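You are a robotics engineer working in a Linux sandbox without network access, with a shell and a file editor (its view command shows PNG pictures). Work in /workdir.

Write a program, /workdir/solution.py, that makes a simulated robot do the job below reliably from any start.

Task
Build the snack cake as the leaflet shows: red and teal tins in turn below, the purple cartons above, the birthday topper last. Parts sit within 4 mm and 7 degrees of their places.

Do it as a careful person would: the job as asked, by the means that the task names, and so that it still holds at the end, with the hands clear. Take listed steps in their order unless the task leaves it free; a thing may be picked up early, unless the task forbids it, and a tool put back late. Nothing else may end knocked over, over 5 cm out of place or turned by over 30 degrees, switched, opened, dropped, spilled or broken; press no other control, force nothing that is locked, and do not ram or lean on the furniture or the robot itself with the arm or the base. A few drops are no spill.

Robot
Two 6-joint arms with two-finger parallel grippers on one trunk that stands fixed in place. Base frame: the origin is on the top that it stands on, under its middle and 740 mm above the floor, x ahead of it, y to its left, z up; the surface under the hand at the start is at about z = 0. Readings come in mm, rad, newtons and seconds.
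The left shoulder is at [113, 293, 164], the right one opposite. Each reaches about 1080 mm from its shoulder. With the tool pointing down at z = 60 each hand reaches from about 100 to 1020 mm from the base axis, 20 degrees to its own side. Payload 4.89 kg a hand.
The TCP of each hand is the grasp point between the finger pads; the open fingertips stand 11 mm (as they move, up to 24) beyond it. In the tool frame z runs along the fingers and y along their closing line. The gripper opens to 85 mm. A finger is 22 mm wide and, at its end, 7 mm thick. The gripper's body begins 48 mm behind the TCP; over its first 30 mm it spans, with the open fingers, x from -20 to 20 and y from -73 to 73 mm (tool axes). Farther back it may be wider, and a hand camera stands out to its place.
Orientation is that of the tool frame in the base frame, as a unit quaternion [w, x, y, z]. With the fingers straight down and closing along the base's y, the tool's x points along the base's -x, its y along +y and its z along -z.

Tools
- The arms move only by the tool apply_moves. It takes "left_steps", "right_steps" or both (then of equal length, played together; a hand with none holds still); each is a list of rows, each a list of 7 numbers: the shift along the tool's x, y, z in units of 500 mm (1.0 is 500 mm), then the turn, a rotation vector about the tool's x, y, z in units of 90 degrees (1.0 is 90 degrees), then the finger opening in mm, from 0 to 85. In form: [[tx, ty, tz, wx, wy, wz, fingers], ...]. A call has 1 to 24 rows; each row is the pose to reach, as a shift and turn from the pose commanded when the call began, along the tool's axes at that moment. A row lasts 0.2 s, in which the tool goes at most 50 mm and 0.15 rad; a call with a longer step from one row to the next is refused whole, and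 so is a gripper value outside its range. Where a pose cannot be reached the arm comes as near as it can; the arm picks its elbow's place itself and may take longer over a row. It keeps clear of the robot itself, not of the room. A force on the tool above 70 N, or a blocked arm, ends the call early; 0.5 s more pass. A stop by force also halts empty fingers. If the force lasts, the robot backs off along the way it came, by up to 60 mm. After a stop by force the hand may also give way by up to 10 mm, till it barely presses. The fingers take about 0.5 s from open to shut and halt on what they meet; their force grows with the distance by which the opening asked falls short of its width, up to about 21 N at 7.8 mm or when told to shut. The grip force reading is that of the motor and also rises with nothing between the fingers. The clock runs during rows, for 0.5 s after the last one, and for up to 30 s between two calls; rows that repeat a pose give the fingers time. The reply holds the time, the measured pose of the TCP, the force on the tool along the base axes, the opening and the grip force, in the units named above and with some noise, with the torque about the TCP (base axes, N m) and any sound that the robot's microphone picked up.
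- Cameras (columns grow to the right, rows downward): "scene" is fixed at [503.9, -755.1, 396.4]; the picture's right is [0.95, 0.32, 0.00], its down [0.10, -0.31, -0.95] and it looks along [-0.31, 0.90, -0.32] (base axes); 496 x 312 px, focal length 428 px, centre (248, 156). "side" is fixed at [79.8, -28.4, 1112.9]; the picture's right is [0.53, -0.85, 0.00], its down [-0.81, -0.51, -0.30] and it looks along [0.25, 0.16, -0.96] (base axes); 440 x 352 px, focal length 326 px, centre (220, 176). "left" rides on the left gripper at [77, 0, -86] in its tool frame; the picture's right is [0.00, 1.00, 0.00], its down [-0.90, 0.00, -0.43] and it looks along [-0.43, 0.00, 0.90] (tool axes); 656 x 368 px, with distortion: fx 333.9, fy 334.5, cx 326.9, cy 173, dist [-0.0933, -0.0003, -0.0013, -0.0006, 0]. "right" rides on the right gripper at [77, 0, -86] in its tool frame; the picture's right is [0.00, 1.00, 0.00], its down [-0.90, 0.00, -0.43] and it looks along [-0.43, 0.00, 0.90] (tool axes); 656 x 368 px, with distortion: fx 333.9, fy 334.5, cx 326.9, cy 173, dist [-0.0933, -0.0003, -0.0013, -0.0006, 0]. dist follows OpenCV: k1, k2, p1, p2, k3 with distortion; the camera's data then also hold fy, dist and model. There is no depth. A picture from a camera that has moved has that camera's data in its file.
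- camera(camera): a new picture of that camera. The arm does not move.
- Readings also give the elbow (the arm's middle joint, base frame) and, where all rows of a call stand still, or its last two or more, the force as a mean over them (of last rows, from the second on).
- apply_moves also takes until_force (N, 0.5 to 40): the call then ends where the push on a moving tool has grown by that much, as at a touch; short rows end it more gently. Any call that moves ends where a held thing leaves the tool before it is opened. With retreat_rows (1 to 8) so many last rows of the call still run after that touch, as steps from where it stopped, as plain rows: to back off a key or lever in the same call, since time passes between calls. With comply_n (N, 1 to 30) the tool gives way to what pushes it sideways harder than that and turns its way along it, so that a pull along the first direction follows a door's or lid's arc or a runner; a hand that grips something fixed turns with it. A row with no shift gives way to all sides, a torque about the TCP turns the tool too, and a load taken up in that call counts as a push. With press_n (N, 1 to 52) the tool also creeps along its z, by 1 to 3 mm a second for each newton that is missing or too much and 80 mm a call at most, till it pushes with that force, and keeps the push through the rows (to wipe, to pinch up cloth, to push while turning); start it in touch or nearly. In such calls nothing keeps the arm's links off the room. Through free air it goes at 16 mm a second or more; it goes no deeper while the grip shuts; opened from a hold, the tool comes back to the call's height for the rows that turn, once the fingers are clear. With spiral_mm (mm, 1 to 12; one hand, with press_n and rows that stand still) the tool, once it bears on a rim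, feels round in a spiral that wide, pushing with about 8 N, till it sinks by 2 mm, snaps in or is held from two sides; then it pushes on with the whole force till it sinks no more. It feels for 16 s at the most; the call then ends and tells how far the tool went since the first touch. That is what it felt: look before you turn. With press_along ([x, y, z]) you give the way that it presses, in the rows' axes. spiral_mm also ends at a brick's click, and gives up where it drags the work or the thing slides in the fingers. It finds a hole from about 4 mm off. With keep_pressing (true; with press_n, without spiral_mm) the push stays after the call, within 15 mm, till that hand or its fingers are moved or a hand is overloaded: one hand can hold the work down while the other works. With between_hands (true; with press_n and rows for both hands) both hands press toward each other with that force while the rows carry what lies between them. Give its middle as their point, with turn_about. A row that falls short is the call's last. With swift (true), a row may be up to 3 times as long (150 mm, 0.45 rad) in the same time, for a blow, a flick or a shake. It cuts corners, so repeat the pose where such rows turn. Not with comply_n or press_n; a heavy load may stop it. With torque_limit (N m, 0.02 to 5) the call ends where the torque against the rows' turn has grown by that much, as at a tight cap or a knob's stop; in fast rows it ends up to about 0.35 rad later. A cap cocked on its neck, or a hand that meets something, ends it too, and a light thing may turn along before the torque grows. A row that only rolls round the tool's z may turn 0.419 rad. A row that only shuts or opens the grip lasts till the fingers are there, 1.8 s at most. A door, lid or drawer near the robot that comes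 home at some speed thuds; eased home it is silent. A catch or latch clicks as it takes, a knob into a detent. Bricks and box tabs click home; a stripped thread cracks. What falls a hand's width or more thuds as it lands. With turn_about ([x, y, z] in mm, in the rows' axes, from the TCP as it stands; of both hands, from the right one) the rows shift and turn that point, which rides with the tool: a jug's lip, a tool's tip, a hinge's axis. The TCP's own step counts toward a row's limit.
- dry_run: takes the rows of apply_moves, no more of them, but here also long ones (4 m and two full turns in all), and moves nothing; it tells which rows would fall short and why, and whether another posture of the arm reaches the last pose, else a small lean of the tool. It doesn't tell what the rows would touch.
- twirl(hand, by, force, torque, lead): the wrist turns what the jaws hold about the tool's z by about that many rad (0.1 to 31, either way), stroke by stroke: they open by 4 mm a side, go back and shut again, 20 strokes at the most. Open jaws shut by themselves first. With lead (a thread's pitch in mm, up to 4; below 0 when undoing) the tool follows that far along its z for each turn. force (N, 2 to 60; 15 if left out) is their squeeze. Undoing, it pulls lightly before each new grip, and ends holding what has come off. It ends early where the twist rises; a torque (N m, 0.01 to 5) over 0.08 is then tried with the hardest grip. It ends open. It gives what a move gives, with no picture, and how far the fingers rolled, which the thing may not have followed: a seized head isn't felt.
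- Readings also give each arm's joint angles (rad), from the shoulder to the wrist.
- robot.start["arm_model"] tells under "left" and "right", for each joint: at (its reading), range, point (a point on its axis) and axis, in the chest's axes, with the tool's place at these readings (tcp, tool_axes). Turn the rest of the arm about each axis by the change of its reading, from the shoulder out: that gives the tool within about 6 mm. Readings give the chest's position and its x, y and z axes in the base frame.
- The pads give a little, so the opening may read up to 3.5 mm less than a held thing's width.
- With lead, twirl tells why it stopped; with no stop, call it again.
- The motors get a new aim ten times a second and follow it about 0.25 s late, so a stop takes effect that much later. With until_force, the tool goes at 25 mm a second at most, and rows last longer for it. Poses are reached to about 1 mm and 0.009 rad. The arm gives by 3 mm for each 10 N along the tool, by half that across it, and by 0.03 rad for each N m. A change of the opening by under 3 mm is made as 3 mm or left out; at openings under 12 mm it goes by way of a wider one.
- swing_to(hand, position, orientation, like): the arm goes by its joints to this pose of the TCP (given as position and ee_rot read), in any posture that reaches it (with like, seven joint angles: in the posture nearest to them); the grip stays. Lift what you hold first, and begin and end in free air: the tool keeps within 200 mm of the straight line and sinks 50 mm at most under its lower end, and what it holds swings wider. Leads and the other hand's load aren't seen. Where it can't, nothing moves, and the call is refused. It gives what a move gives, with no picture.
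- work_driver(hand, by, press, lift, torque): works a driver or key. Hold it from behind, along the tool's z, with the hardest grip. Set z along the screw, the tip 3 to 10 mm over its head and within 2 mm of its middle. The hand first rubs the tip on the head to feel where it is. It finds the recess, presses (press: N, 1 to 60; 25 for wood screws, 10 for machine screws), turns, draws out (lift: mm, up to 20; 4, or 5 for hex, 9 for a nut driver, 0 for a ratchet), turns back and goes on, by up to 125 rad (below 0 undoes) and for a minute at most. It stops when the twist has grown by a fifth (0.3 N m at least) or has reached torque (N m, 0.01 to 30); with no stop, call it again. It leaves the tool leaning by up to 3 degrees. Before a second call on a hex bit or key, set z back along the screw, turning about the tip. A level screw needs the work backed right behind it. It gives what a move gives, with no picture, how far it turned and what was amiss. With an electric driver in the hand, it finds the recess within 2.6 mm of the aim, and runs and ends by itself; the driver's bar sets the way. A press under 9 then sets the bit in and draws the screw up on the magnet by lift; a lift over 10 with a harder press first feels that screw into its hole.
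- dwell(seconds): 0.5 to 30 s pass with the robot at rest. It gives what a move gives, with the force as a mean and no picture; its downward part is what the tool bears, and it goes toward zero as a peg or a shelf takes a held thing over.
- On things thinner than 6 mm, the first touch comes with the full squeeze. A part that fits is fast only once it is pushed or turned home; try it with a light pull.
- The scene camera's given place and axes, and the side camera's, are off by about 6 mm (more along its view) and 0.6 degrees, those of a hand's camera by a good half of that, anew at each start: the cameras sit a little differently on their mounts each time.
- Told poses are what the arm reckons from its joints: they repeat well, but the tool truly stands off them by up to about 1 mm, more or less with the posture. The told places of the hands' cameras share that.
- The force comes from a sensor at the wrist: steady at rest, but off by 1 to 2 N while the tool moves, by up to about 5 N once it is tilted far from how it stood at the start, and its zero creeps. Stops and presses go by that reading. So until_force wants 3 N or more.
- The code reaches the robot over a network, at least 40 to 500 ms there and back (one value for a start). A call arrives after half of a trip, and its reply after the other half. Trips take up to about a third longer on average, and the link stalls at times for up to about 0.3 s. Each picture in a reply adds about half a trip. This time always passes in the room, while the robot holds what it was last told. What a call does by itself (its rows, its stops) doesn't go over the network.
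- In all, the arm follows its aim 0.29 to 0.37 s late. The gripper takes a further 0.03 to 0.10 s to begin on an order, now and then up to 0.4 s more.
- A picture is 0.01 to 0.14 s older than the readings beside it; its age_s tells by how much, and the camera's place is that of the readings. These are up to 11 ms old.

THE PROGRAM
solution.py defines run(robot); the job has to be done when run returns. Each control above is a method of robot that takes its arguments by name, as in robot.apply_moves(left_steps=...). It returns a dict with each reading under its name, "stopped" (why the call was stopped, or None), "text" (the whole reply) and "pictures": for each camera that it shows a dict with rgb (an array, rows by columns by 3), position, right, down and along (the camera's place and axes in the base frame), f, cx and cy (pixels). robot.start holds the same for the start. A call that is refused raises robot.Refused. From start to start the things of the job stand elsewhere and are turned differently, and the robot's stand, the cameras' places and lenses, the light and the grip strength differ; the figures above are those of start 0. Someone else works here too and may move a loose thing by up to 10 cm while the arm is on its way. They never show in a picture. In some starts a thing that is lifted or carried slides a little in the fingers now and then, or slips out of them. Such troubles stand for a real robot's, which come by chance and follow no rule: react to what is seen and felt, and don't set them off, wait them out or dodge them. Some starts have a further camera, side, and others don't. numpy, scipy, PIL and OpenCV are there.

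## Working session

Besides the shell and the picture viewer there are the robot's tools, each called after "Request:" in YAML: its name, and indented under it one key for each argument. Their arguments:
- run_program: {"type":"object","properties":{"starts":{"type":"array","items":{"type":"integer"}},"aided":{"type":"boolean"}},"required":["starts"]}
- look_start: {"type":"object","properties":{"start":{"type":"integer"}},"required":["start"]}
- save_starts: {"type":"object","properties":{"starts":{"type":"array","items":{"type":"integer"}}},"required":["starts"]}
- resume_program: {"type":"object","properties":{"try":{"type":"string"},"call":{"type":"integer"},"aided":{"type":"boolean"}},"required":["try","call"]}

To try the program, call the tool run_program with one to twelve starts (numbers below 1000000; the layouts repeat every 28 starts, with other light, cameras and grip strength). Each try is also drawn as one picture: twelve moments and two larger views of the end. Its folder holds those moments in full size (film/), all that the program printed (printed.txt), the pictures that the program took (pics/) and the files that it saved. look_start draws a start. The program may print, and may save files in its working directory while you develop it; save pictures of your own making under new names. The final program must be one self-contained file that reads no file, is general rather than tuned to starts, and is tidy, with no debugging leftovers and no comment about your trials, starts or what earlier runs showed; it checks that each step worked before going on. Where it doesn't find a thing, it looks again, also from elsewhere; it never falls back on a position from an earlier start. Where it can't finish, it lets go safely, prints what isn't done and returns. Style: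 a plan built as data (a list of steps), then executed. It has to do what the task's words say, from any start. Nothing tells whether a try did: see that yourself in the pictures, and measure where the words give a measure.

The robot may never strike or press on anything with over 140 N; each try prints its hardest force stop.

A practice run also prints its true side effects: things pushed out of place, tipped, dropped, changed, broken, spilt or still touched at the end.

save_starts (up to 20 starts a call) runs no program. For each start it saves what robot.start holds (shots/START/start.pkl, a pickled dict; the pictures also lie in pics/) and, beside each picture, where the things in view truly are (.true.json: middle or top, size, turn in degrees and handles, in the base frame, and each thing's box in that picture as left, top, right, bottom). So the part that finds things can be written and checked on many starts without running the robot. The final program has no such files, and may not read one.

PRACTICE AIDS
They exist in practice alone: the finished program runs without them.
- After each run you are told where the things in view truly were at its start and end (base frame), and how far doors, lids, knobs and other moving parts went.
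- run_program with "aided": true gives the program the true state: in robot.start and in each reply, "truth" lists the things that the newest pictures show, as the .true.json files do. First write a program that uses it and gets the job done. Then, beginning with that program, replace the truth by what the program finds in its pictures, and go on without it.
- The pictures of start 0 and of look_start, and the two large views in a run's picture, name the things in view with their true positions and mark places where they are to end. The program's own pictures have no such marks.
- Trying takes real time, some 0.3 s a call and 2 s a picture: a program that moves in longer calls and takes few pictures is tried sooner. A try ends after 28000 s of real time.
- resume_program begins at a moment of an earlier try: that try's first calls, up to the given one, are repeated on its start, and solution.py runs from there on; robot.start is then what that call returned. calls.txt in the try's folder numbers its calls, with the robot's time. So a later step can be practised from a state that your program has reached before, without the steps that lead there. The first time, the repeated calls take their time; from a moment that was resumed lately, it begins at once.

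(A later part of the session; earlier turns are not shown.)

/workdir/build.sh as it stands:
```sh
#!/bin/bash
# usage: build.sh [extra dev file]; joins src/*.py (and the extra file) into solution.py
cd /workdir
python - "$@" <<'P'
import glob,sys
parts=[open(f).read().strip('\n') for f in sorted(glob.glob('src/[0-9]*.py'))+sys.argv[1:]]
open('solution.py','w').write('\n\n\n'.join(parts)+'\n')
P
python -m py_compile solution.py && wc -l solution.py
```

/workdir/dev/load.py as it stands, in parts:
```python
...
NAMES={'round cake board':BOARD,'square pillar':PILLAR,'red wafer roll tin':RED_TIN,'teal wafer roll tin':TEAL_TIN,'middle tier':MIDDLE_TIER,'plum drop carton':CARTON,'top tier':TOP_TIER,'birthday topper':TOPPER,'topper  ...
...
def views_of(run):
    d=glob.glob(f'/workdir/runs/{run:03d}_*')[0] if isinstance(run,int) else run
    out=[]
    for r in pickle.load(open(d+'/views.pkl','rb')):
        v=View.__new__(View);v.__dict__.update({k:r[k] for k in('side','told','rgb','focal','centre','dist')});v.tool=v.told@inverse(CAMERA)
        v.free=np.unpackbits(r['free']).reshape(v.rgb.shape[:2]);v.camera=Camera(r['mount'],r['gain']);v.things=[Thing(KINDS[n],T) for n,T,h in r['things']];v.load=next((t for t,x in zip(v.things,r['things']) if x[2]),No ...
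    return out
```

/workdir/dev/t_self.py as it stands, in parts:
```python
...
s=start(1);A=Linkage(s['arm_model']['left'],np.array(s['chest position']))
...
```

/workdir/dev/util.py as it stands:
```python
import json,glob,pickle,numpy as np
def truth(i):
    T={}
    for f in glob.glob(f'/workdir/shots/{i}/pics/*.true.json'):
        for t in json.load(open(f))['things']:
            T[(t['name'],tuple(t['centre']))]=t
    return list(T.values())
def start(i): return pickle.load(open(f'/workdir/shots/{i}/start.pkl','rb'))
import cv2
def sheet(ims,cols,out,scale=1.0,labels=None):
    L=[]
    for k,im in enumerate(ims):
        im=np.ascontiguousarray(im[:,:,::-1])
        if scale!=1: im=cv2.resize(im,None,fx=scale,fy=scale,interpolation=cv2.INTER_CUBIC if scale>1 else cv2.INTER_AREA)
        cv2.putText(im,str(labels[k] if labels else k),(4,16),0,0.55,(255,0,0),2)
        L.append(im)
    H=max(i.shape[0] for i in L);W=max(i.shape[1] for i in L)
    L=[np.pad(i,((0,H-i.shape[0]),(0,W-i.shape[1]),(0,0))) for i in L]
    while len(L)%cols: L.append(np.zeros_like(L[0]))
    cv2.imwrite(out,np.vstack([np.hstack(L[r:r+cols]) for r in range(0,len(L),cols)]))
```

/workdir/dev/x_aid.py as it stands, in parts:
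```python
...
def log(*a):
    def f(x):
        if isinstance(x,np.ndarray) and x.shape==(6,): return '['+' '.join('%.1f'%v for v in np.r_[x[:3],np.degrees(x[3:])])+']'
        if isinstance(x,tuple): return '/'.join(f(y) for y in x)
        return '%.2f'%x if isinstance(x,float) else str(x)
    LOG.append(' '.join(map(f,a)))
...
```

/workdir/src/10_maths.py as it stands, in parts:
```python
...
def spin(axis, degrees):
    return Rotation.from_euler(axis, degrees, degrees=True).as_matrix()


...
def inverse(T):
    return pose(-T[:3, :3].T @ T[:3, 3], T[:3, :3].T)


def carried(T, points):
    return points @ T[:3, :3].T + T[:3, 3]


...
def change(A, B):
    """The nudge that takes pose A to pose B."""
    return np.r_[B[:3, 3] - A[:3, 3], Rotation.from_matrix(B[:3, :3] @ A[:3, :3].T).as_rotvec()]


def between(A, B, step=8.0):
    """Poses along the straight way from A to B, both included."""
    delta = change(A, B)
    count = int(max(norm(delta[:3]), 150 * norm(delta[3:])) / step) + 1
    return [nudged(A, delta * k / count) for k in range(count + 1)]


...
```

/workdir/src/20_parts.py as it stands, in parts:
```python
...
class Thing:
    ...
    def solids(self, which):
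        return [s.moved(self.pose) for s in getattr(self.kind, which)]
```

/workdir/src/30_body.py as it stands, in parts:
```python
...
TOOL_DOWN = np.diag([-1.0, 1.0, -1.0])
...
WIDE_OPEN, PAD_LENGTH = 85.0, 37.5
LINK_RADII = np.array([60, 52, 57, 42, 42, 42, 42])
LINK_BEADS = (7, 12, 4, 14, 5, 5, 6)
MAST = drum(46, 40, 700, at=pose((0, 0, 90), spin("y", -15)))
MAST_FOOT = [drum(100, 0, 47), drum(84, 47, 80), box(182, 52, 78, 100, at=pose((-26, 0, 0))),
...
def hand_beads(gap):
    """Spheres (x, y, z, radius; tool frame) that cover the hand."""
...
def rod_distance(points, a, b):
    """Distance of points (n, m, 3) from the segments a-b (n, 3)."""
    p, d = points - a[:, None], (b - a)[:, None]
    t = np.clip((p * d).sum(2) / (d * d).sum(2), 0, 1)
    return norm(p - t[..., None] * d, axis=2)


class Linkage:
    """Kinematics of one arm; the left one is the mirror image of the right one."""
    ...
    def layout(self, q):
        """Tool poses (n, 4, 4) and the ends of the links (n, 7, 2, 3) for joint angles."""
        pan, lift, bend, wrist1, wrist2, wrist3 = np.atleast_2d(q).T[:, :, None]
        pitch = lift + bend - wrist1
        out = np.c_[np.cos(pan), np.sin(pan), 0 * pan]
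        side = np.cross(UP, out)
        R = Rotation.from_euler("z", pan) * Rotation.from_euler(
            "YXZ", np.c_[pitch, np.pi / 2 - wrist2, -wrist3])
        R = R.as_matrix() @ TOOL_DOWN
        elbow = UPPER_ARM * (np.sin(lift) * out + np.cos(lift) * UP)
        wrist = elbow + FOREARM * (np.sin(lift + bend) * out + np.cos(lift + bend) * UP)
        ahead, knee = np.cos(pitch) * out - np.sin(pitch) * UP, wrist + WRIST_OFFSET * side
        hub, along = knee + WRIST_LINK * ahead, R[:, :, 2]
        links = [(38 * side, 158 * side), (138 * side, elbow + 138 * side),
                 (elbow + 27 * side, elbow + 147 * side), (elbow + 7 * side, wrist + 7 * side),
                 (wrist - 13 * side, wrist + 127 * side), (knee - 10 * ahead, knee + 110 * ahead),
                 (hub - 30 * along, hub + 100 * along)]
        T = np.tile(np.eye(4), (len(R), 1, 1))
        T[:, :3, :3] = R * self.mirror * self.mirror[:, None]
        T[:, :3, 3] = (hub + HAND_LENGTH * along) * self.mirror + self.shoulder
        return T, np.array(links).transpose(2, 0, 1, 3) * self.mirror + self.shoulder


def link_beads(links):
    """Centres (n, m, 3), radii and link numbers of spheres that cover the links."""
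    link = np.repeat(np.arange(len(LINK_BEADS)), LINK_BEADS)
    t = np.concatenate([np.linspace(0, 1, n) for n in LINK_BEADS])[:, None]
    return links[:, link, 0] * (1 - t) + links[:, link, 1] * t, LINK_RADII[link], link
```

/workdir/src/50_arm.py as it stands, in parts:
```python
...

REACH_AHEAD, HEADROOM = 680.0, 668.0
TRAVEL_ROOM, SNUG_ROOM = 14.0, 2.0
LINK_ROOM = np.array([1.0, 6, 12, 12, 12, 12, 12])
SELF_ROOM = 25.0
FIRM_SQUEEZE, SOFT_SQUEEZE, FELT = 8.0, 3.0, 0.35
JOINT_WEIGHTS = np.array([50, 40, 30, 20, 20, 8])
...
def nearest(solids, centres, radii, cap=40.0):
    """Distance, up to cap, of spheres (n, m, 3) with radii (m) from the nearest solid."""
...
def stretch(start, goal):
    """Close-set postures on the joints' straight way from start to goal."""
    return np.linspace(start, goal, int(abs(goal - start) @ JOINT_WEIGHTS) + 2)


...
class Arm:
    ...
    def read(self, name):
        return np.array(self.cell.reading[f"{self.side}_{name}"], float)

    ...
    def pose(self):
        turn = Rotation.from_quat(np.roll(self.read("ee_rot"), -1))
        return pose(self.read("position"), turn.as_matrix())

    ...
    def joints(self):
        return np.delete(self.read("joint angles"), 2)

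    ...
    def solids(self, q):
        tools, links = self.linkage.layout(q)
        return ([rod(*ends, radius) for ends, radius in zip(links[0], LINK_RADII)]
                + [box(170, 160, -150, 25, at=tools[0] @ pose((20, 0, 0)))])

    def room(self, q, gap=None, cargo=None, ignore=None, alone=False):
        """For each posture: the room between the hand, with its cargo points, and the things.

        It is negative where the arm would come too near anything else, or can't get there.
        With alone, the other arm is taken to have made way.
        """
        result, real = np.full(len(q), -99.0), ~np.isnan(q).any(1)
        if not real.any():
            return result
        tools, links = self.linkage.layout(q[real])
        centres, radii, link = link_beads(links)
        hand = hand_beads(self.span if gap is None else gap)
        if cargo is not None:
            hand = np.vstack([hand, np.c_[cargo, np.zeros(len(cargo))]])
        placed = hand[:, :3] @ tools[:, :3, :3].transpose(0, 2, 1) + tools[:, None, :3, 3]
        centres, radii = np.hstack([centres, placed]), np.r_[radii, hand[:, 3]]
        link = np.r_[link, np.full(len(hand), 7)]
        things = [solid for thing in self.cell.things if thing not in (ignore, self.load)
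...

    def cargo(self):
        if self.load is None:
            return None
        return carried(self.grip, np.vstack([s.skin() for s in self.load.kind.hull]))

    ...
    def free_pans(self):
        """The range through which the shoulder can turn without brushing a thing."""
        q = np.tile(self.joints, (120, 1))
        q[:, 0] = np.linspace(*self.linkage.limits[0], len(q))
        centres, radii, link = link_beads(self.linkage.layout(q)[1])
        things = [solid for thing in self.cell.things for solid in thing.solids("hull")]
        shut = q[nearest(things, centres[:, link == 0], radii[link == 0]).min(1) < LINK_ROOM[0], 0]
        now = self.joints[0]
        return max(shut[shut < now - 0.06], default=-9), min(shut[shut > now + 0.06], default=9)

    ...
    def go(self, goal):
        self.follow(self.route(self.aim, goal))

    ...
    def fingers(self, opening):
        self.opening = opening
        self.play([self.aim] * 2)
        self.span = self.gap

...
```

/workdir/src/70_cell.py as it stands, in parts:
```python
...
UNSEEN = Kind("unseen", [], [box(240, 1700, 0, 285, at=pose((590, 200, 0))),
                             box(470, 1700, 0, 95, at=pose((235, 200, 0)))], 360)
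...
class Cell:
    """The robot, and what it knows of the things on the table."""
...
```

Request:
run_program:
  starts: [3,7,12]
  aided: true

```text
start 3: the program ran to its end; ended at 43 s after 67 calls; force stops 0; side effects: none; picture: runs/029_start3/film.png
truly, at the start (base frame, mm): round cake board middle [304.0, 120.0, 19.0], turned -90.0 degrees; square pillar middle [423.0, 310.0, 52.0], turned 118.0 degrees; red wafer roll tin middle [448.0, 162.0, 45.0], turned 97.0 degrees; teal wafer roll tin middle [273.0, 294.0, 45.0], turned 173.0 degrees; red wafer roll tin middle [498.0, 345.0, 45.0], turned -113.0 degrees; teal wafer roll tin middle [294.0, 462.0, 45.0], turned 49.0 degrees; red wafer roll tin middle [192.0, 336.0, 45.0], turned 170.0 degrees; teal wafer roll tin middle [592.0, 343.0, 45.0], turned -34.0 degrees; middle tier middle [321.0, -130.0, 42.0], turned -88.0 degrees; plum drop carton middle [449.0, 235.0, 31.0], turned -9.0 degrees; plum drop carton middle [248.0, -15.0, 31.0], turned -164.0 degrees; plum drop carton middle [198.0, -87.0, 31.0], turned 157.0 degrees; plum drop carton middle [209.0, -239.0, 31.0], turned 161.0 degrees; top tier middle [410.0, -290.0, 22.0], turned 8.0 degrees; birthday topper middle [381.0, 386.0, 57.0], turned -107.0 degrees; leaflet middle [616.0, 32.0, 133.0], turned -93.0 degrees
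truly, at the end (base frame, mm): round cake board middle [304.0, 120.0, 19.0], turned -90.0 degrees; square pillar middle [423.0, 310.0, 52.0], turned 118.0 degrees; red wafer roll tin middle [448.0, 162.0, 45.0], turned 97.0 degrees; teal wafer roll tin middle [273.0, 294.0, 45.0], turned 173.0 degrees; red wafer roll tin middle [498.0, 345.0, 45.0], turned -113.0 degrees; teal wafer roll tin middle [294.0, 462.0, 45.0], turned 49.0 degrees; red wafer roll tin middle [194.0, 337.0, 45.0], turned 170.0 degrees; teal wafer roll tin middle [592.0, 343.0, 45.0], turned -34.0 degrees; middle tier middle [321.0, -130.0, 42.0], turned -88.0 degrees; plum drop carton middle [449.0, 235.0, 31.0], turned -9.0 degrees; plum drop carton middle [248.0, -15.0, 31.0], turned -164.0 degrees; plum drop carton middle [198.0, -87.0, 31.0], turned 157.0 degrees; plum drop carton middle [209.0, -239.0, 31.0], turned 161.0 degrees; top tier middle [410.0, -290.0, 22.0], turned 8.0 degrees; birthday topper middle [381.0, 386.0, 57.0], turned -107.0 degrees; ceiling light switch rocker middle [734.0, 500.0, 403.0], turned to 7.0 degrees (shut -7.0, open 7.0)
truly, parts that move: ceiling light switch rocker turns from -7 (shut) to 7 (open) degrees: 7 at the start, 7 to 7 on the way, 7 at the end

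start 7: the program ran to its end; ended at 1 s after 4 calls; force stops 0; side effects: none; picture: runs/029_start7/film.png
truly, at the start (base frame, mm): round cake board middle [351.0, -5.0, 19.0], turned -90.0 degrees; square pillar middle [172.0, 177.0, 52.0], turned 78.0 degrees; red wafer roll tin middle [181.0, 29.0, 45.0], turned 96.0 degrees; teal wafer roll tin middle [351.0, 168.0, 45.0], turned -3.0 degrees; red wafer roll tin middle [135.0, 97.0, 45.0], turned -13.0 degrees; teal wafer roll tin middle [467.0, 376.0, 45.0], turned -87.0 degrees; red wafer roll tin middle [225.0, 371.0, 45.0], turned 80.0 degrees; teal wafer roll tin middle [430.0, 190.0, 45.0], turned -113.0 degrees; middle tier middle [398.0, -201.0, 42.0], turned 173.0 degrees; plum drop carton middle [177.0, -317.0, 31.0], turned 3.0 degrees; plum drop carton middle [124.0, -206.0, 31.0], turned 75.0 degrees; plum drop carton middle [239.0, -201.0, 31.0], turned -29.0 degrees; plum drop carton middle [265.0, -283.0, 31.0], turned -68.0 degrees; top tier middle [327.0, -413.0, 22.0], turned -107.0 degrees; birthday topper middle [359.0, 286.0, 57.0], turned -126.0 degrees; ceiling light switch rocker middle [734.0, 400.0, 403.0], turned to 7.0 degrees (shut -7.0, open 7.0)
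truly, at the end (base frame, mm): round cake board middle [351.0, -5.0, 19.0], turned -90.0 degrees; square pillar middle [172.0, 177.0, 52.0], turned 78.0 degrees; red wafer roll tin middle [181.0, 29.0, 45.0], turned 96.0 degrees; teal wafer roll tin middle [351.0, 168.0, 45.0], turned -3.0 degrees; red wafer roll tin middle [135.0, 97.0, 45.0], turned -13.0 degrees; teal wafer roll tin middle [467.0, 376.0, 45.0], turned -87.0 degrees; red wafer roll tin middle [225.0, 371.0, 45.0], turned 80.0 degrees; teal wafer roll tin middle [430.0, 190.0, 45.0], turned -113.0 degrees; middle tier middle [398.0, -201.0, 42.0], turned 173.0 degrees; plum drop carton middle [177.0, -317.0, 31.0], turned 3.0 degrees; plum drop carton middle [124.0, -206.0, 31.0], turned 75.0 degrees; plum drop carton middle [239.0, -201.0, 31.0], turned -29.0 degrees; plum drop carton middle [265.0, -283.0, 31.0], turned -68.0 degrees; top tier middle [327.0, -413.0, 22.0], turned -107.0 degrees; birthday topper middle [359.0, 286.0, 57.0], turned -126.0 degrees; ceiling light switch rocker middle [734.0, 400.0, 403.0], turned to 7.0 degrees (shut -7.0, open 7.0)
truly, parts that move: ceiling light switch rocker turns from -7 (shut) to 7 (open) degrees: 7 at the start, 7 to 7 on the way, 7 at the end
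inks[...,0].max(),T[:,2,3].min())
           ^^^^^^^^^^^^^^^^^^^^^^^^^^^^^^^^^^^^^^^^^^^^^^^^^^^^^^^^^^^^^^^^^^^^^^^^^^
AssertionError: (np.float64(570.6077155104778), np.float64(243.95252586452736))

start 12: the program ran to its end; ended at 1 s after 4 calls; force stops 0; side effects: none; picture: runs/029_start12/film.png
truly, at the start (base frame, mm): round cake board middle [335.0, 0.0, 19.0], turned -90.0 degrees; square pillar middle [357.0, 234.0, 52.0], turned -8.0 degrees; red wafer roll tin middle [475.0, 5.0, 45.0], turned 23.0 degrees; teal wafer roll tin middle [462.0, 273.0, 45.0], turned 8.0 degrees; red wafer roll tin middle [163.0, 253.0, 45.0], turned -64.0 degrees; teal wafer roll tin middle [275.0, 147.0, 45.0], turned 167.0 degrees; red wafer roll tin middle [384.0, 420.0, 45.0], turned 130.0 degrees; teal wafer roll tin middle [480.0, 110.0, 45.0], turned -84.0 degrees; middle tier middle [391.0, -215.0, 42.0], turned -86.0 degrees; plum drop carton middle [456.0, -422.0, 31.0], turned -53.0 degrees; plum drop carton middle [516.0, -344.0, 31.0], turned 69.0 degrees; plum drop carton middle [352.0, -363.0, 31.0], turned -57.0 degrees; plum drop carton middle [183.0, 23.0, 31.0], turned -111.0 degrees; top tier middle [196.0, -315.0, 22.0], turned 73.0 degrees; birthday topper middle [323.0, 333.0, 57.0], turned -81.0 degrees; ceiling light switch rocker middle [734.0, 400.0, 403.0], turned to 7.0 degrees (shut -7.0, open 7.0)
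truly, at the end (base frame, mm): round cake board middle [335.0, 0.0, 19.0], turned -90.0 degrees; square pillar middle [357.0, 234.0, 52.0], turned -8.0 degrees; red wafer roll tin middle [475.0, 5.0, 45.0], turned 23.0 degrees; teal wafer roll tin middle [462.0, 273.0, 45.0], turned 8.0 degrees; red wafer roll tin middle [163.0, 253.0, 45.0], turned -64.0 degrees; teal wafer roll tin middle [275.0, 147.0, 45.0], turned 167.0 degrees; red wafer roll tin middle [384.0, 420.0, 45.0], turned 130.0 degrees; teal wafer roll tin middle [480.0, 110.0, 45.0], turned -84.0 degrees; middle tier middle [391.0, -215.0, 42.0], turned -86.0 degrees; plum drop carton middle [456.0, -422.0, 31.0], turned -53.0 degrees; plum drop carton middle [516.0, -344.0, 31.0], turned 69.0 degrees; plum drop carton middle [352.0, -363.0, 31.0], turned -57.0 degrees; plum drop carton middle [183.0, 23.0, 31.0], turned -111.0 degrees; top tier middle [196.0, -315.0, 22.0], turned 73.0 degrees; birthday topper middle [323.0, 333.0, 57.0], turned -81.0 degrees; ceiling light switch rocker middle [734.0, 400.0, 403.0], turned to 7.0 degrees (shut -7.0, open 7.0)
truly, parts that move: ceiling light switch rocker turns from -7 (shut) to 7 (open) degrees: 7 at the start, 7 to 7 on the way, 7 at the end
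inks[...,0].max(),T[:,2,3].min())
           ^^^^^^^^^^^^^^^^^^^^^^^^^^^^^^^^^^^^^^^^^^^^^^^^^^^^^^^^^^^^^^^^^^^^^^^^^^
AssertionError: (np.float64(562.0294671181668), np.float64(282.02645666883836))
```

```bash
cd /workdir; tail -n 6 runs/029_start*/log.txt
```

```text
==> runs/029_start12/log.txt <==
    ~~~^^^^^^^^^^^^^^^^^^^^
  File "solution.py", line 1236, in toq
    assert links[...,0].max()<635 and (T[:,2,3]>np.where(T[:,0,3]>430,295,200)).all(),(links[...,0].max(),T[:,2,3].min())
           ^^^^^^^^^^^^^^^^^^^^^^^^^^^^^^^^^^^^^^^^^^^^^^^^^^^^^^^^^^^^^^^^^^^^^^^^^^
AssertionError: (np.float64(562.0294671181668), np.float64(282.02645666883836))


==> runs/029_start3/log.txt <==
survey 16 0.00
[('red wafer roll tin', array([156., -32.]))]
red wafer roll tin lift -0.45 moved 1.41 out 64.07 side 143.67 z 44.00
red wafer roll tin lift 0.00 moved 2.45 out 60.92 side 146.30 z 44.00

==> runs/029_start7/log.txt <==
    ~~~^^^^^^^^^^^^^^^^^^^^
  File "solution.py", line 1236, in toq
    assert links[...,0].max()<635 and (T[:,2,3]>np.where(T[:,0,3]>430,295,200)).all(),(links[...,0].max(),T[:,2,3].min())
           ^^^^^^^^^^^^^^^^^^^^^^^^^^^^^^^^^^^^^^^^^^^^^^^^^^^^^^^^^^^^^^^^^^^^^^^^^^
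AssertionError: (np.float64(570.6077155104778), np.float64(243.95252586452736))
```

```bash
cd /workdir; cat dev/t_self.py | head -30; cat > dev/x_dry.py <<'E'
import re
def _run(robot):
    cell=Cell(robot);cell.detect();L,R=cell.arms
    cell.things.append(Thing(UNSEEN,pose()))
    L.go(pose((400,250,360),TOOL_DOWN));R.go(pose((400,-250,360),TOOL_DOWN));R.fingers(0)
    T,links=L.linkage.layout(L.joints);links=links[0];log(L.joints,links.reshape(7,6));out=[];shown=0
    rng=np.random.default_rng(0);body=L.solids(L.joints)
    for k,ts in ((0,(0.5,1)),(1,(0,.25,.5,.75,1)),(2,(0,1)),(3,(0.1,.3,.5,.7,.9,1)),(4,(0,.5,1)),(5,(0,.5,1)),(6,(0,.5,1))):
        for t in ts:
            P=links[k,0]*(1-t)+links[k,1]*t;n=0
            for _ in range(400):
                u=rng.normal(size=3);u/=norm(u);ax=links[k,1]-links[k,0];ax/=norm(ax)
                if 0<t<1: u-=ax*(u@ax);u/=norm(u)
                y=np.cross(rng.normal(size=3),u);y/=norm(y);Rm=np.c_[np.cross(y,-u),y,-u]
                ds=np.arange(135,20,-5.);poses=[pose(P+u*(d+24),Rm) for d in ds]
                q=R.linkage.joints(poses)
                if np.isnan(q).any() or abs(q[0,5])>2: continue
                way=between(R.aim,poses[0],25);qq=R.linkage.joints(way)
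                if np.isnan(qq).any(): continue
                c,r,l=link_beads(R.linkage.layout(qq)[1])
                if nearest(body+[MAST],c,r,80).min()<60 or nearest(body,np.array(way)[:,None,:3,3],np.array([40.]),80).min()<45: continue
                if nearest(body,(P+u*LINK_RADII[k]*1.3)[None,None],np.zeros(1))[0,0]<4: continue
                steps=[change(pose(),inverse(R.aim)@X) for X in poses]
                rows=[[*map(float,np.r_[s[:3]/500,s[3:]/(np.pi/2)]),0.0] for s in steps]
                try: txt=robot.dry_run(right_steps=rows)['text']
                except Exception as e: log('ref',str(e)[:200]);continue
                if shown<2: log(txt);shown+=1
                out.append((k,t,P,u,Rm,txt));n+=1
                if n>=5: break
    pickle.dump((L.joints,links,out),open('dry.pkl','wb'))
E
./build.sh dev/x_aid.py dev/x_dry.py
```

```text
import glob,pickle,re
for f in sorted(glob.glob('/workdir/src/[0-3]*.py')): exec(open(f).read())
from util import start
s=start(1);A=Linkage(s['arm_model']['left'],np.array(s['chest position']))
D=pickle.load(open('../runs/005_start1/dry.pkl','rb'))
hb=hand_beads(50);rows=[]
for T,q0,t in D:
    q=A.joints(T)
    if np.isnan(q).any(): continue
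    assert abs(q[0]-q0).max()<.01
    T2,L=A.layout(q);assert abs(T2[0]-T).max()<1e-6
    P,r,k=link_beads(L);P=np.concatenate([P,carried(T,hb[:,:3])[None]],1);r=np.r_[r,hb[:,3]];k=np.r_[k,np.full(len(hb),7)]
    c={}
    for j,first in((0,4),(1,4),(3,7)):
        m=k>=first;d=rod_distance(P[:,m],L[:,j,0],L[:,j,1])[0]-r[m]-LINK_RADII[j];c[f'L{j}-{k[m][d.argmin()]}']=d.min()
    m=k>=3
    c['foot']=min((x.distance(P[0,m])-r[m]).min() for x in A.foot);c['mast']=(MAST.distance(P[0])-r).min()
    w=min(c,key=c.get)
    if t.startswith('every'): rows.append((c[w],w,'ok'))
    elif "short: row 3 (row 3: the arm would meet the robot's body" in t: rows.append((c[w],w,'BAD '+re.search(r'short by ([\d.]+ mm and [\d.]+)',t).group(1)))
rows.sort()
print('; '.join(f'{a:.0f} {b} {c}' for a,b,c in rows if (-25<a<30) or (a>30 and c!='ok') or (a<0 and c=='ok')))
1261 solution.py
```

Request:
run_program:
  starts: [20]
  aided: true

```text
start 20: the program ran to its end; ended at 28 s after 64 calls; force stops 0; side effects: none; picture: runs/030_start20/film.png
truly, at the start (base frame, mm): round cake board middle [340.0, -2.0, 19.0], turned -89.0 degrees; square pillar middle [493.0, 361.0, 52.0], turned 9.0 degrees; red wafer roll tin middle [377.0, 434.0, 45.0], turned -70.0 degrees; teal wafer roll tin middle [178.0, 87.0, 45.0], turned -137.0 degrees; red wafer roll tin middle [134.0, 9.0, 45.0], turned 99.0 degrees; teal wafer roll tin middle [188.0, 164.0, 45.0], turned -10.0 degrees; red wafer roll tin middle [316.0, 285.0, 45.0], turned 126.0 degrees; teal wafer roll tin middle [484.0, 148.0, 45.0], turned -86.0 degrees; middle tier middle [334.0, -398.0, 42.0], turned 115.0 degrees; plum drop carton middle [495.0, -39.0, 31.0], turned -83.0 degrees; plum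 drop carton middle [231.0, -224.0, 31.0], turned -105.0 degrees; plum drop carton middle [484.0, -234.0, 31.0], turned -86.0 degrees; plum drop carton middle [264.0, -156.0, 31.0], turned -52.0 degrees; top tier middle [88.0, -116.0, 22.0], turned -99.0 degrees; birthday topper middle [549.0, 278.0, 57.0], turned -116.0 degrees; ceiling light switch rocker middle [734.0, 400.0, 403.0], turned to 7.0 degrees (shut -7.0, open 7.0)
truly, at the end (base frame, mm): round cake board middle [340.0, -2.0, 19.0], turned -89.0 degrees; square pillar middle [493.0, 361.0, 52.0], turned 9.0 degrees; red wafer roll tin middle [377.0, 434.0, 45.0], turned -70.0 degrees; teal wafer roll tin middle [178.0, 87.0, 45.0], turned -137.0 degrees; red wafer roll tin middle [134.0, 9.0, 45.0], turned 99.0 degrees; teal wafer roll tin middle [188.0, 164.0, 45.0], turned -10.0 degrees; red wafer roll tin middle [316.0, 285.0, 45.0], turned 126.0 degrees; teal wafer roll tin middle [484.0, 148.0, 45.0], turned -86.0 degrees; middle tier middle [334.0, -398.0, 42.0], turned 115.0 degrees; plum drop carton middle [495.0, -39.0, 31.0], turned -83.0 degrees; plum drop carton middle [231.0, -224.0, 31.0], turned -105.0 degrees; plum drop carton middle [484.0, -234.0, 31.0], turned -86.0 degrees; plum drop carton middle [264.0, -156.0, 31.0], turned -52.0 degrees; top tier middle [88.0, -116.0, 22.0], turned -99.0 degrees; birthday topper middle [549.0, 278.0, 57.0], turned -116.0 degrees; topper holder middle [549.0, 278.0, 15.0], turned 64.0 degrees
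truly, parts that move: ceiling light switch rocker turns from -7 (shut) to 7 (open) degrees: 7 at the start, 7 to 7 on the way, 7 at the end
```

```bash
cd /workdir; cat runs/030_start*/log.txt | cut -c1-700
```

```text
survey 16 0.00
[0.1 -0.3 1.8 85.0 90.0 5.8] [[ 55.89 382.2  164.3   43.55 262.84 164.3 ]
 [ 45.61 282.73 164.3  -89.38 296.68 567.05]
 [-77.96 407.1  567.05 -90.3  287.73 567.05]
 [-75.91 426.99 567.05 312.41 386.85 602.59]
 [314.47 406.75 602.59 300.07 267.49 602.59]
 [289.4  261.55 602.55 408.77 249.21 603.03]
 [398.7  250.25 632.99 399.22 250.22 503.  ]]
right hand would fall short: row 13, 14, 15, 16, 17, 18, 19, 20, 21, 22, 23 (row 13: the arm would meet the other arm; short by 6.0 mm and 0.0 rad; no clear posture reaches the last pose from here)
right hand would fall short: row 13, 14, 15, 16, 17, 18, 19, 20, 21, 22, 23 (row 13: the arm would meet the other arm; short by 6.0 mm and 0.0 rad; no clear posture reaches the last pose from here)
```

```bash
cd /workdir/dev; cat > t_dry.py <<'E'
from load import *
import re
q,links,out=pickle.load(open(glob.glob(f'../runs/{sys.argv[1]}_start*/dry.pkl')[0],'rb'))
last=None
for k,t,P,u,Rm,txt in out:
    m=re.search(r'\(row (\d+): ([^;]*); short by ([\d.]+)',txt)
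    if (k,t)!=last: print(f'\n{k} {t}:',end=' ');last=(k,t)
    if not m: print('free',end=' | ');continue
    r=int(m.group(1));d=135-5*(r-1)
    print(f'{d+float(m.group(3)):.0f}({d})',np.round(u,1),'' if 'other' in m.group(2) else m.group(2)[-12:],end=' | ')
E
python t_dry.py 030
```

```text
0 1: 81(75) [ 0.8 -0.4 -0.4]  | 81(75) [ 0.8 -0.4 -0.5]  | 81(75) [ 0.7 -0.5 -0.5]  | 83(80) [ 0.7 -0.3 -0.7]  | 333(135) [ 0.3 -0.9  0. ] robot's body | 
1 0.25: 68(60) [ 0.4 -0.9  0.2]  | 71(65) [ 0.2 -1.   0.1]  | 69(65) [ 0.4 -0.9  0.2]  | 68(60) [ 0.4 -0.9  0.2]  | 72(65) [ 0.2 -1.   0.1]  | 
1 0.5: 50(45) [ 0.3 -0.9  0.1]  | 50(45) [ 0.3 -1.   0.1]  | 50(45) [ 0.4 -0.9  0.2]  | 50(45) [ 0.3 -0.9  0.1]  | 51(45) [ 0.4 -0.9  0.2]  | 
1 0.75: 77(70) [ 0.4 -0.9  0.2]  | 79(75) [ 0.4 -0.9  0.2]  | 71(65) [ 0.5 -0.9  0.2]  | 79(75) [ 0.5 -0.9  0.2]  | 79(75) [ 0.3 -0.9  0.1]  | 
1 1: 83(75) [ 0.8 -0.3  0.5]  | 
2 1: 85(80) [ 0.8 -0.4  0.5]  | 81(75) [ 0.6 -0.5  0.6]  | 74(70) [ 0.5 -0.4  0.8]  | 
3 0.3: 55(50) [-0.1 -0.7  0.7]  | 54(50) [-0.1 -0.8  0.6]  | 55(50) [-0.1 -0.8  0.6]  | 50(45) [-0.1 -0.7  0.7]  | 55(50) [-0.1 -0.7  0.7]  | 
3 0.5: 41(35) [-0.1 -0.8  0.6]  | 42(35) [-0.  -0.9 -0.5]  | 42(35) [-0.1 -0.9 -0.5]  | 42(35) [-0.1 -0.9 -0.3]  | 41(35) [-0.1 -0.9  0.4]  | 
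4 1: 50(45) [ 0.  -1.  -0.1]  | 50(45) [ 0.2 -0.9  0.4]  | 
5 0: 42(35) [-0.  -0.8  0.6]  | 42(35) [-0.1 -1.   0.1]  | 41(35) [-0.  -0.8  0.7]  | 41(35) [-0.2 -1.  -0.1]  | 42(35) [-0.1 -1.  -0.2]  | 
5 0.5: 41(35) [-0.1 -0.9  0.4]  | 40(35) [-0.1 -1.   0. ]  | 40(35) [-0.1 -0.9  0.5]  | 41(35) [-0.1 -1.   0.2]  | 41(35) [-0.1 -1.   0. ]  | 
5 1: 46(40) [-0.3 -0.9  0.1]  | 42(35) [-0.1 -1.  -0. ]  | 52(45) [-0.6 -0.8  0.2]  | 50(45) [ 0.  -0.9  0.5]  | 53(45) [-0.3 -0.8  0.5]  | 
6 0: 44(40) [-0.7 -0.7  0.1]  | 41(35) [-0.4 -0.9  0.2]  | 47(40) [-0.6 -0.8 -0.1]  | 43(40) [-0.1 -0.9  0.4]  | 44(40) [-0.7 -0.7  0.2]  | 
6 0.5: 42(35) [-0.2 -1.  -0. ]  | 42(35) [-0.3 -1.  -0. ]  | 42(35) [-0.4 -0.9 -0. ]  | 42(35) [-0.3 -0.9 -0. ]  | 42(35) [-0.4 -0.9 -0. ]  | 
```

```bash
cd /workdir/dev; python - <<'E'
from load import *
import collections
D=collections.defaultdict(list)
for i in range(28):
    for t in truth(i):
        if t['name'] not in NAMES: D[t['name']].append((i,np.round(t['centre']).astype(int).tolist(),t.get('size'),t.get('yaw')))
for d in glob.glob('../runs/025_*'):
    for t in pickle.load(open(d+'/truth.pkl','rb')):
        if t['name'] not in NAMES: D[t['name']].append((d[-2:],np.round(t['centre']).astype(int).tolist(),t.get('size'),t.get('yaw')))
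for k,v in D.items(): print(k,len(v),v[:3])
s=start(0);L=Linkage(s['arm_model']['left'],s['chest position']);print(L.limits)
print([(i,*np.round(np.degrees([-start(i)[h+'_joint angles'][0] for h in('left','right')])).astype(int).tolist()) for i in range(40)])
print([i for i in range(40) if 'side' not in start(i)['pictures']])
E
```

```text
ceiling light switch rocker 17 [(4, [734, 400, 403], None, None), (7, [734, 400, 403], None, None), (10, [684, 550, 403], None, None)]
yellow t-shirt 8 [('65', [307, -419, 32], None, None), ('59', [307, -719, 32], None, None), ('62', [307, -319, 32], None, None)]
door 3 [('61', [772, 1000, 259], None, None), ('60', [772, 1000, 259], None, None), ('66', [722, 1150, 259], None, None)]
door lever 2 [('66', [722, 861, 281], None, None), ('t0', [772, 812, 281], None, None)]
[[-2.93  2.93]
 [-1.62  1.91]
 [ 0.07  2.82]
 [-1.11  4.72]
 [-2.93  2.93]
 [-3.01  3.01]]
[(0, 23, -21), (1, 28, -32), (2, 1, -21), (3, 27, -31), (4, 2, -11), (5, 4, -24), (6, 88, -41), (7, -4, 0), (8, 7, -20), (9, 88, -35), (10, 35, -35), (11, 88, 0), (12, 5, -11), (13, 88, -34), (14, -1, -34), (15, 14, -20), (16, 7, -19), (17, -3, -1), (18, 71, -43), (19, -13, -12), (20, 2, -14), (21, 13, -17), (22, 5, -14), (23, -8, 4), (24, 6, -14), (25, -5, -5), (26, -7, -3), (27, -9, 0), (28, 17, -31), (29, 36, -24), (30, 2, -14), (31, 27, -27), (32, 9, -15), (33, 9, -20), (34, 88, -43), (35, -12, -2), (36, 14, -13), (37, 88, -33), (38, 72, -42), (39, 89, 0)]
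[]
```

```bash
cd /workdir/dev; python - <<'E'
from load import *
V=views_of('../runs/025_start62');print(len(V))
sheet([v.rgb for v in V],4,'o.png',0.55)
E
```

```text
20
```

View /workdir/dev/o.png

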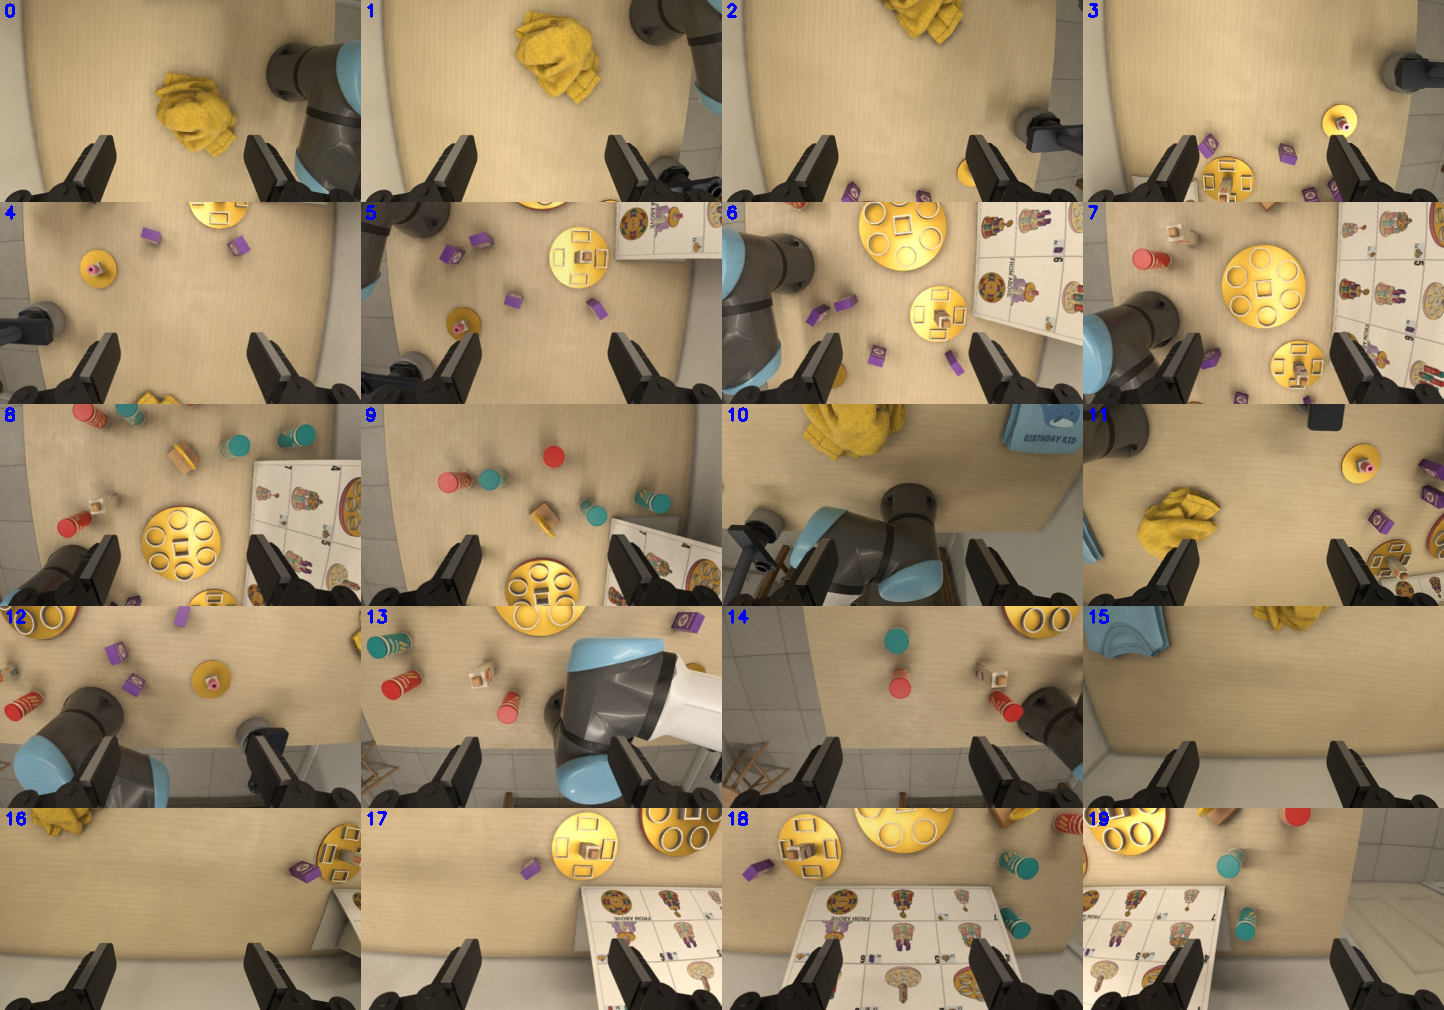

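```bash
cd /workdir; python - <<'E'
s=open('src/30_body.py').read()
s=s.replace('''LINK_RADII = np.array([60, 52, 57, 42, 42, 42, 42])
LINK_BEADS = (7, 12, 4, 14, 5, 5, 6)
''','''SHOULDER, UPPER, LOWER, WRIST, HAND = range(5)
RODS = np.array([(SHOULDER, 60, 4), (SHOULDER, 87, 3), (UPPER, 52, 9), (UPPER, 84, 3),
                 (LOWER, 64, 3), (LOWER, 42, 10), (LOWER, 54, 3),
                 (WRIST, 48, 4), (WRIST, 46, 5), (WRIST, 43, 5)])
ROD_LIMBS, ROD_RADII, ROD_BEADS = RODS.T
''')
s=s.replace('''        """Tool poses (n, 4, 4) and the ends of the links (n, 7, 2, 3) for joint angles."""''','''        """Tool poses (n, 4, 4) and the ends of the arm's rods (n, 10, 2, 3) for joint angles."""''')
s=s.replace('''        links = [(38 * side, 158 * side), (138 * side, elbow + 138 * side),
                 (elbow + 27 * side, elbow + 147 * side), (elbow + 7 * side, wrist + 7 * side),
                 (wrist - 13 * side, wrist + 127 * side), (knee - 10 * ahead, knee + 110 * ahead),
                 (hub - 30 * along, hub + 100 * along)]
''','''        upper = [136 * side + share * elbow for share in (0, 0.14, 0.86, 1)]
        lower = [7 * side + elbow + share * (wrist - elbow) for share in (0, 0.2, 0.85, 1)]
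        rods = [(38 * side, upper[0]), *zip(upper, upper[1:]), *zip(lower, lower[1:]),
                (wrist + 40 * side, knee), (knee - 10 * ahead, knee + 110 * ahead),
                (hub - 30 * along, hub + 100 * along)]
''')
s=s.replace("np.array(links).transpose","np.array(rods).transpose")
a=s.index('def link_beads')
s=s[:a]+'''def rod_beads(rods):
    """Centres (n, m, 3), radii and limbs of spheres that cover the rods."""
    rod = np.repeat(np.arange(len(RODS)), ROD_BEADS)
    t = np.concatenate([np.linspace(0, 1, n) for n in ROD_BEADS])[:, None]
    return rods[:, rod, 0] * (1 - t) + rods[:, rod, 1] * t, ROD_RADII[rod], ROD_LIMBS[rod]
'''
open('src/30_body.py','w').write(s)

s=open('src/50_arm.py').read()
s=s.replace('''REACH_AHEAD, HEADROOM = 680.0, 668.0
''','''ROOM_FROM, ROOM_TO = np.array([-330, -720, -99]), np.array([672, 1100, 690])
''').replace('''LINK_ROOM = np.array([1.0, 6, 12, 12, 12, 12, 12])
SELF_ROOM = 25.0
''','''LIMB_ROOM, SELF_ROOM = np.array([2.0, 4, 10, 10]), 12.0
''')
s=s.replace('''        tools, links = self.linkage.layout(q)
        return ([rod(*ends, radius) for ends, radius in zip(links[0], LINK_RADII)]''','''        tools, rods = self.linkage.layout(q)
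        return ([rod(*ends, radius) for ends, radius in zip(rods[0], ROD_RADII)]''')
a=s.index("        tools, links = self.linkage.layout(q[real])");b=s.index("    def cargo(self)")
s=s[:a]+'''        tools, rods = self.linkage.layout(q[real])
        centres, radii, limb = rod_beads(rods)
        hand = hand_beads(self.span if gap is None else gap)
        if cargo is not None:
            hand = np.vstack([hand, np.c_[cargo, np.zeros(len(cargo))]])
        placed = hand[:, :3] @ tools[:, :3, :3].transpose(0, 2, 1) + tools[:, None, :3, 3]
        centres, radii = np.hstack([centres, placed]), np.r_[radii, hand[:, 3]]
        limb = np.r_[limb, np.full(len(hand), HAND)]
        things = [solid for thing in self.cell.things if thing not in (ignore, self.load)
                  for solid in thing.solids("hull")]
        gaps = np.minimum(nearest(things, centres, radii), centres[..., 2] - radii)
        spare = [gaps[:, limb < HAND] - LIMB_ROOM[limb[limb < HAND]],
                 np.minimum(centres - ROOM_FROM, ROOM_TO - centres).min(2) - radii]
        other = self.other.linkage.foot + (
            [self.other.linkage.berth] if alone else self.other.solids(self.other.joints))
        for body, far in ((self.cell.fixtures + other, limb >= UPPER), (self.linkage.foot, limb >= WRIST)):
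            spare.append(nearest(body, centres[:, far], radii[far]) - 2 * SELF_ROOM)
        for k in np.flatnonzero(ROD_LIMBS < WRIST):
            far = limb >= max(ROD_LIMBS[k] + 2, WRIST)
            apart = rod_distance(centres[:, far], rods[:, k, 0], rods[:, k, 1])
            spare.append(apart - radii[far] - ROD_RADII[k] - SELF_ROOM)
        spare = np.hstack(spare).min(1)
        result[real] = np.where(spare < 0, spare, gaps[:, limb == HAND].min(1))
        return result

'''+s[b:]
s=s.replace("centres, radii, link = link_beads(self.linkage.layout(q)[1])","centres, radii, limb = rod_beads(self.linkage.layout(q)[1])")
s=s.replace("shut = q[nearest(things, centres[:, link == 0], radii[link == 0]).min(1) < LINK_ROOM[0], 0]","low = limb == SHOULDER\n        shut = q[nearest(things, centres[:, low], radii[low]).min(1) < LIMB_ROOM[SHOULDER], 0]")
s=s.replace("link_beads","rod_beads")
open('src/50_arm.py','w').write(s)
E
cat > dev/why.py <<'E'
def parts(self,q,gap=None,cargo=None):
    tools,rods=self.linkage.layout(q);centres,radii,limb=rod_beads(rods);hand=hand_beads(self.span if gap is None else gap)
    if cargo is not None: hand=np.vstack([hand,np.c_[cargo,np.zeros(len(cargo))]])
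    centres=np.hstack([centres,carried(tools[0],hand[:,:3])[None]]);radii=np.r_[radii,hand[:,3]];limb=np.r_[limb,np.full(len(hand),HAND)];R=np.r_[LIMB_ROOM,0][limb];c={}
    def add(n,v,m=slice(None)): c[f'{n}-{limb[m][v.argmin()]}']=min(v.min(),c.get(f'{n}-{limb[m][v.argmin()]}',99))
    for t in self.cell.things:
        if t is not self.load: add(t.kind.name,nearest(t.solids('hull'),centres,radii)[0]-R)
    add('room',np.minimum(centres-ROOM_FROM,ROOM_TO-centres).min(2)[0]-radii)
    for n,b,f in(('mast',self.cell.fixtures,UPPER),('other',self.other.solids(self.other.joints)+self.other.linkage.foot,UPPER),('foot',self.linkage.foot,WRIST)): m=limb>=f;add(n,nearest(b,centres[:,m],radii[m])[0]-2*SELF_ROOM,m)
    for k in np.flatnonzero(ROD_LIMBS<WRIST): m=limb>=max(ROD_LIMBS[k]+2,WRIST);add(f'self{k}',rod_distance(centres[:,m],rods[:,k,0],rods[:,k,1])[0]-radii[m]-ROD_RADII[k]-SELF_ROOM,m)
    return c
def why(self,T,gap=None,cargo=None):
    q=self.linkage.joints(T)
    if np.isnan(q).any(): return 'noIK'
    c=parts(self,q,gap,cargo);k=min(c,key=c.get);return f'{k}:{c[k]:.0f}'
E
cat > dev/x_dry.py <<'E'
def _run(robot):
    cell=Cell(robot);L,R=cell.arms;cell.things=[];rng=np.random.default_rng(int(abs(L.joints[0])*1000));out=[]
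    for arm in (L,R):
        q0=arm.joints
        while sum(o[0]==arm.side for o in out)<150:
            T=pose((rng.uniform(0,450),np.sign(arm.linkage.shoulder[1])*rng.uniform(0,750),rng.uniform(30,300)),spin('z',rng.uniform(0,360))@TOOL_DOWN@spin('y',rng.choice([0,0,15,30,45,60,75])*rng.choice([-1,1]))@spin('z',rng.choice([0,180])))
            q=arm.linkage.joints(T)[0]
            if np.isnan(q).any(): continue
            way=stretch(q0,q);room=arm.room(way);bad=np.flatnonzero(room<-SELF_ROOM-3)
            if not len(bad): continue
            way=way[:bad[0]+1]
            if len(way)<14: continue
            c=parts(arm,way[-1]);k=min(c,key=c.get)
            if k[:4] in('room','othe') or np.isnan(arm.linkage.joints(arm.linkage.layout(way)[0])).any(): continue
            idx=np.unique(np.r_[np.linspace(0,len(way)-13,11).astype(int)[1:],np.arange(len(way)-12,len(way))]);way=way[idx]
            steps=[change(pose(),inverse(arm.aim)@X) for X in arm.linkage.layout(way)[0]]
            try: txt=robot.dry_run(**{arm.side+'_steps':[[*map(float,np.r_[s[:3]/500,s[3:]/(np.pi/2)]),85.0] for s in steps]})['text']
            except Exception as e: log(str(e)[:100]);continue
            out.append((arm.side,[parts(arm,x) for x in way],txt,way))
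    pickle.dump(out,open('dry.pkl','wb'))
E
./build.sh dev/x_aid.py dev/why.py dev/x_dry.py
```

```text
1273 solution.py
```

Request:
run_program:
  starts: [20]
  aided: true

```text
start 20: the simulator could not run this start; take another
```

```bash
cd /workdir/dev; cat ../runs/031*/log.txt | head -5; cat > t_dry.py <<'E'
from load import *
import re,collections
D=collections.defaultdict(list);F=collections.Counter()
for f in glob.glob(f'../runs/{sys.argv[1]}_start*/dry.pkl'):
  for side,P,txt,way in pickle.load(open(f,'rb')):
    m=re.search(r'\(row (\d+): ([^;]*);',txt)
    c=P[int(m.group(1))-1] if m else P[-1];k=min(c,key=c.get)
    if m: D[k,m.group(2)[-14:]].append(round(c[k]))
    else: F[k]+=1
for k,v in D.items(): print(k,sorted(v)[::-1][:25])
print('free',F)
E
python t_dry.py 031
```

```text
free Counter()cat: '../runs/031*/log.txt': No such file or directory
```

```bash
cd /workdir; ls runs | tail -5; ls runs/031* 2>/dev/null; tail -22 solution.py | cut -c1-160
```

```text
029_start12
029_start3
029_start7
030_start20
031_start20
pics
printed.txt
solution.py


def _run(robot):
    cell=Cell(robot);L,R=cell.arms;cell.things=[];rng=np.random.default_rng(int(abs(L.joints[0])*1000));out=[]
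    for arm in (L,R):
        q0=arm.joints
        while sum(o[0]==arm.side for o in out)<150:
            T=pose((rng.uniform(0,450),np.sign(arm.linkage.shoulder[1])*rng.uniform(0,750),rng.uniform(30,300)),spin('z',rng.uniform(0,360))@TOOL_DOWN@spin('y',
            q=arm.linkage.joints(T)[0]
            if np.isnan(q).any(): continue
            way=stretch(q0,q);room=arm.room(way);bad=np.flatnonzero(room<-SELF_ROOM-3)
            if not len(bad): continue
            way=way[:bad[0]+1]
            if len(way)<14: continue
            c=parts(arm,way[-1]);k=min(c,key=c.get)
            if k[:4] in('room','othe') or np.isnan(arm.linkage.joints(arm.linkage.layout(way)[0])).any(): continue
            idx=np.unique(np.r_[np.linspace(0,len(way)-13,11).astype(int)[1:],np.arange(len(way)-12,len(way))]);way=way[idx]
            steps=[change(pose(),inverse(arm.aim)@X) for X in arm.linkage.layout(way)[0]]
            try: txt=robot.dry_run(**{arm.side+'_steps':[[*map(float,np.r_[s[:3]/500,s[3:]/(np.pi/2)]),85.0] for s in steps]})['text']
            except Exception as e: log(str(e)[:100]);continue
            out.append((arm.side,[parts(arm,x) for x in way],txt,way))
    pickle.dump(out,open('dry.pkl','wb'))
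```

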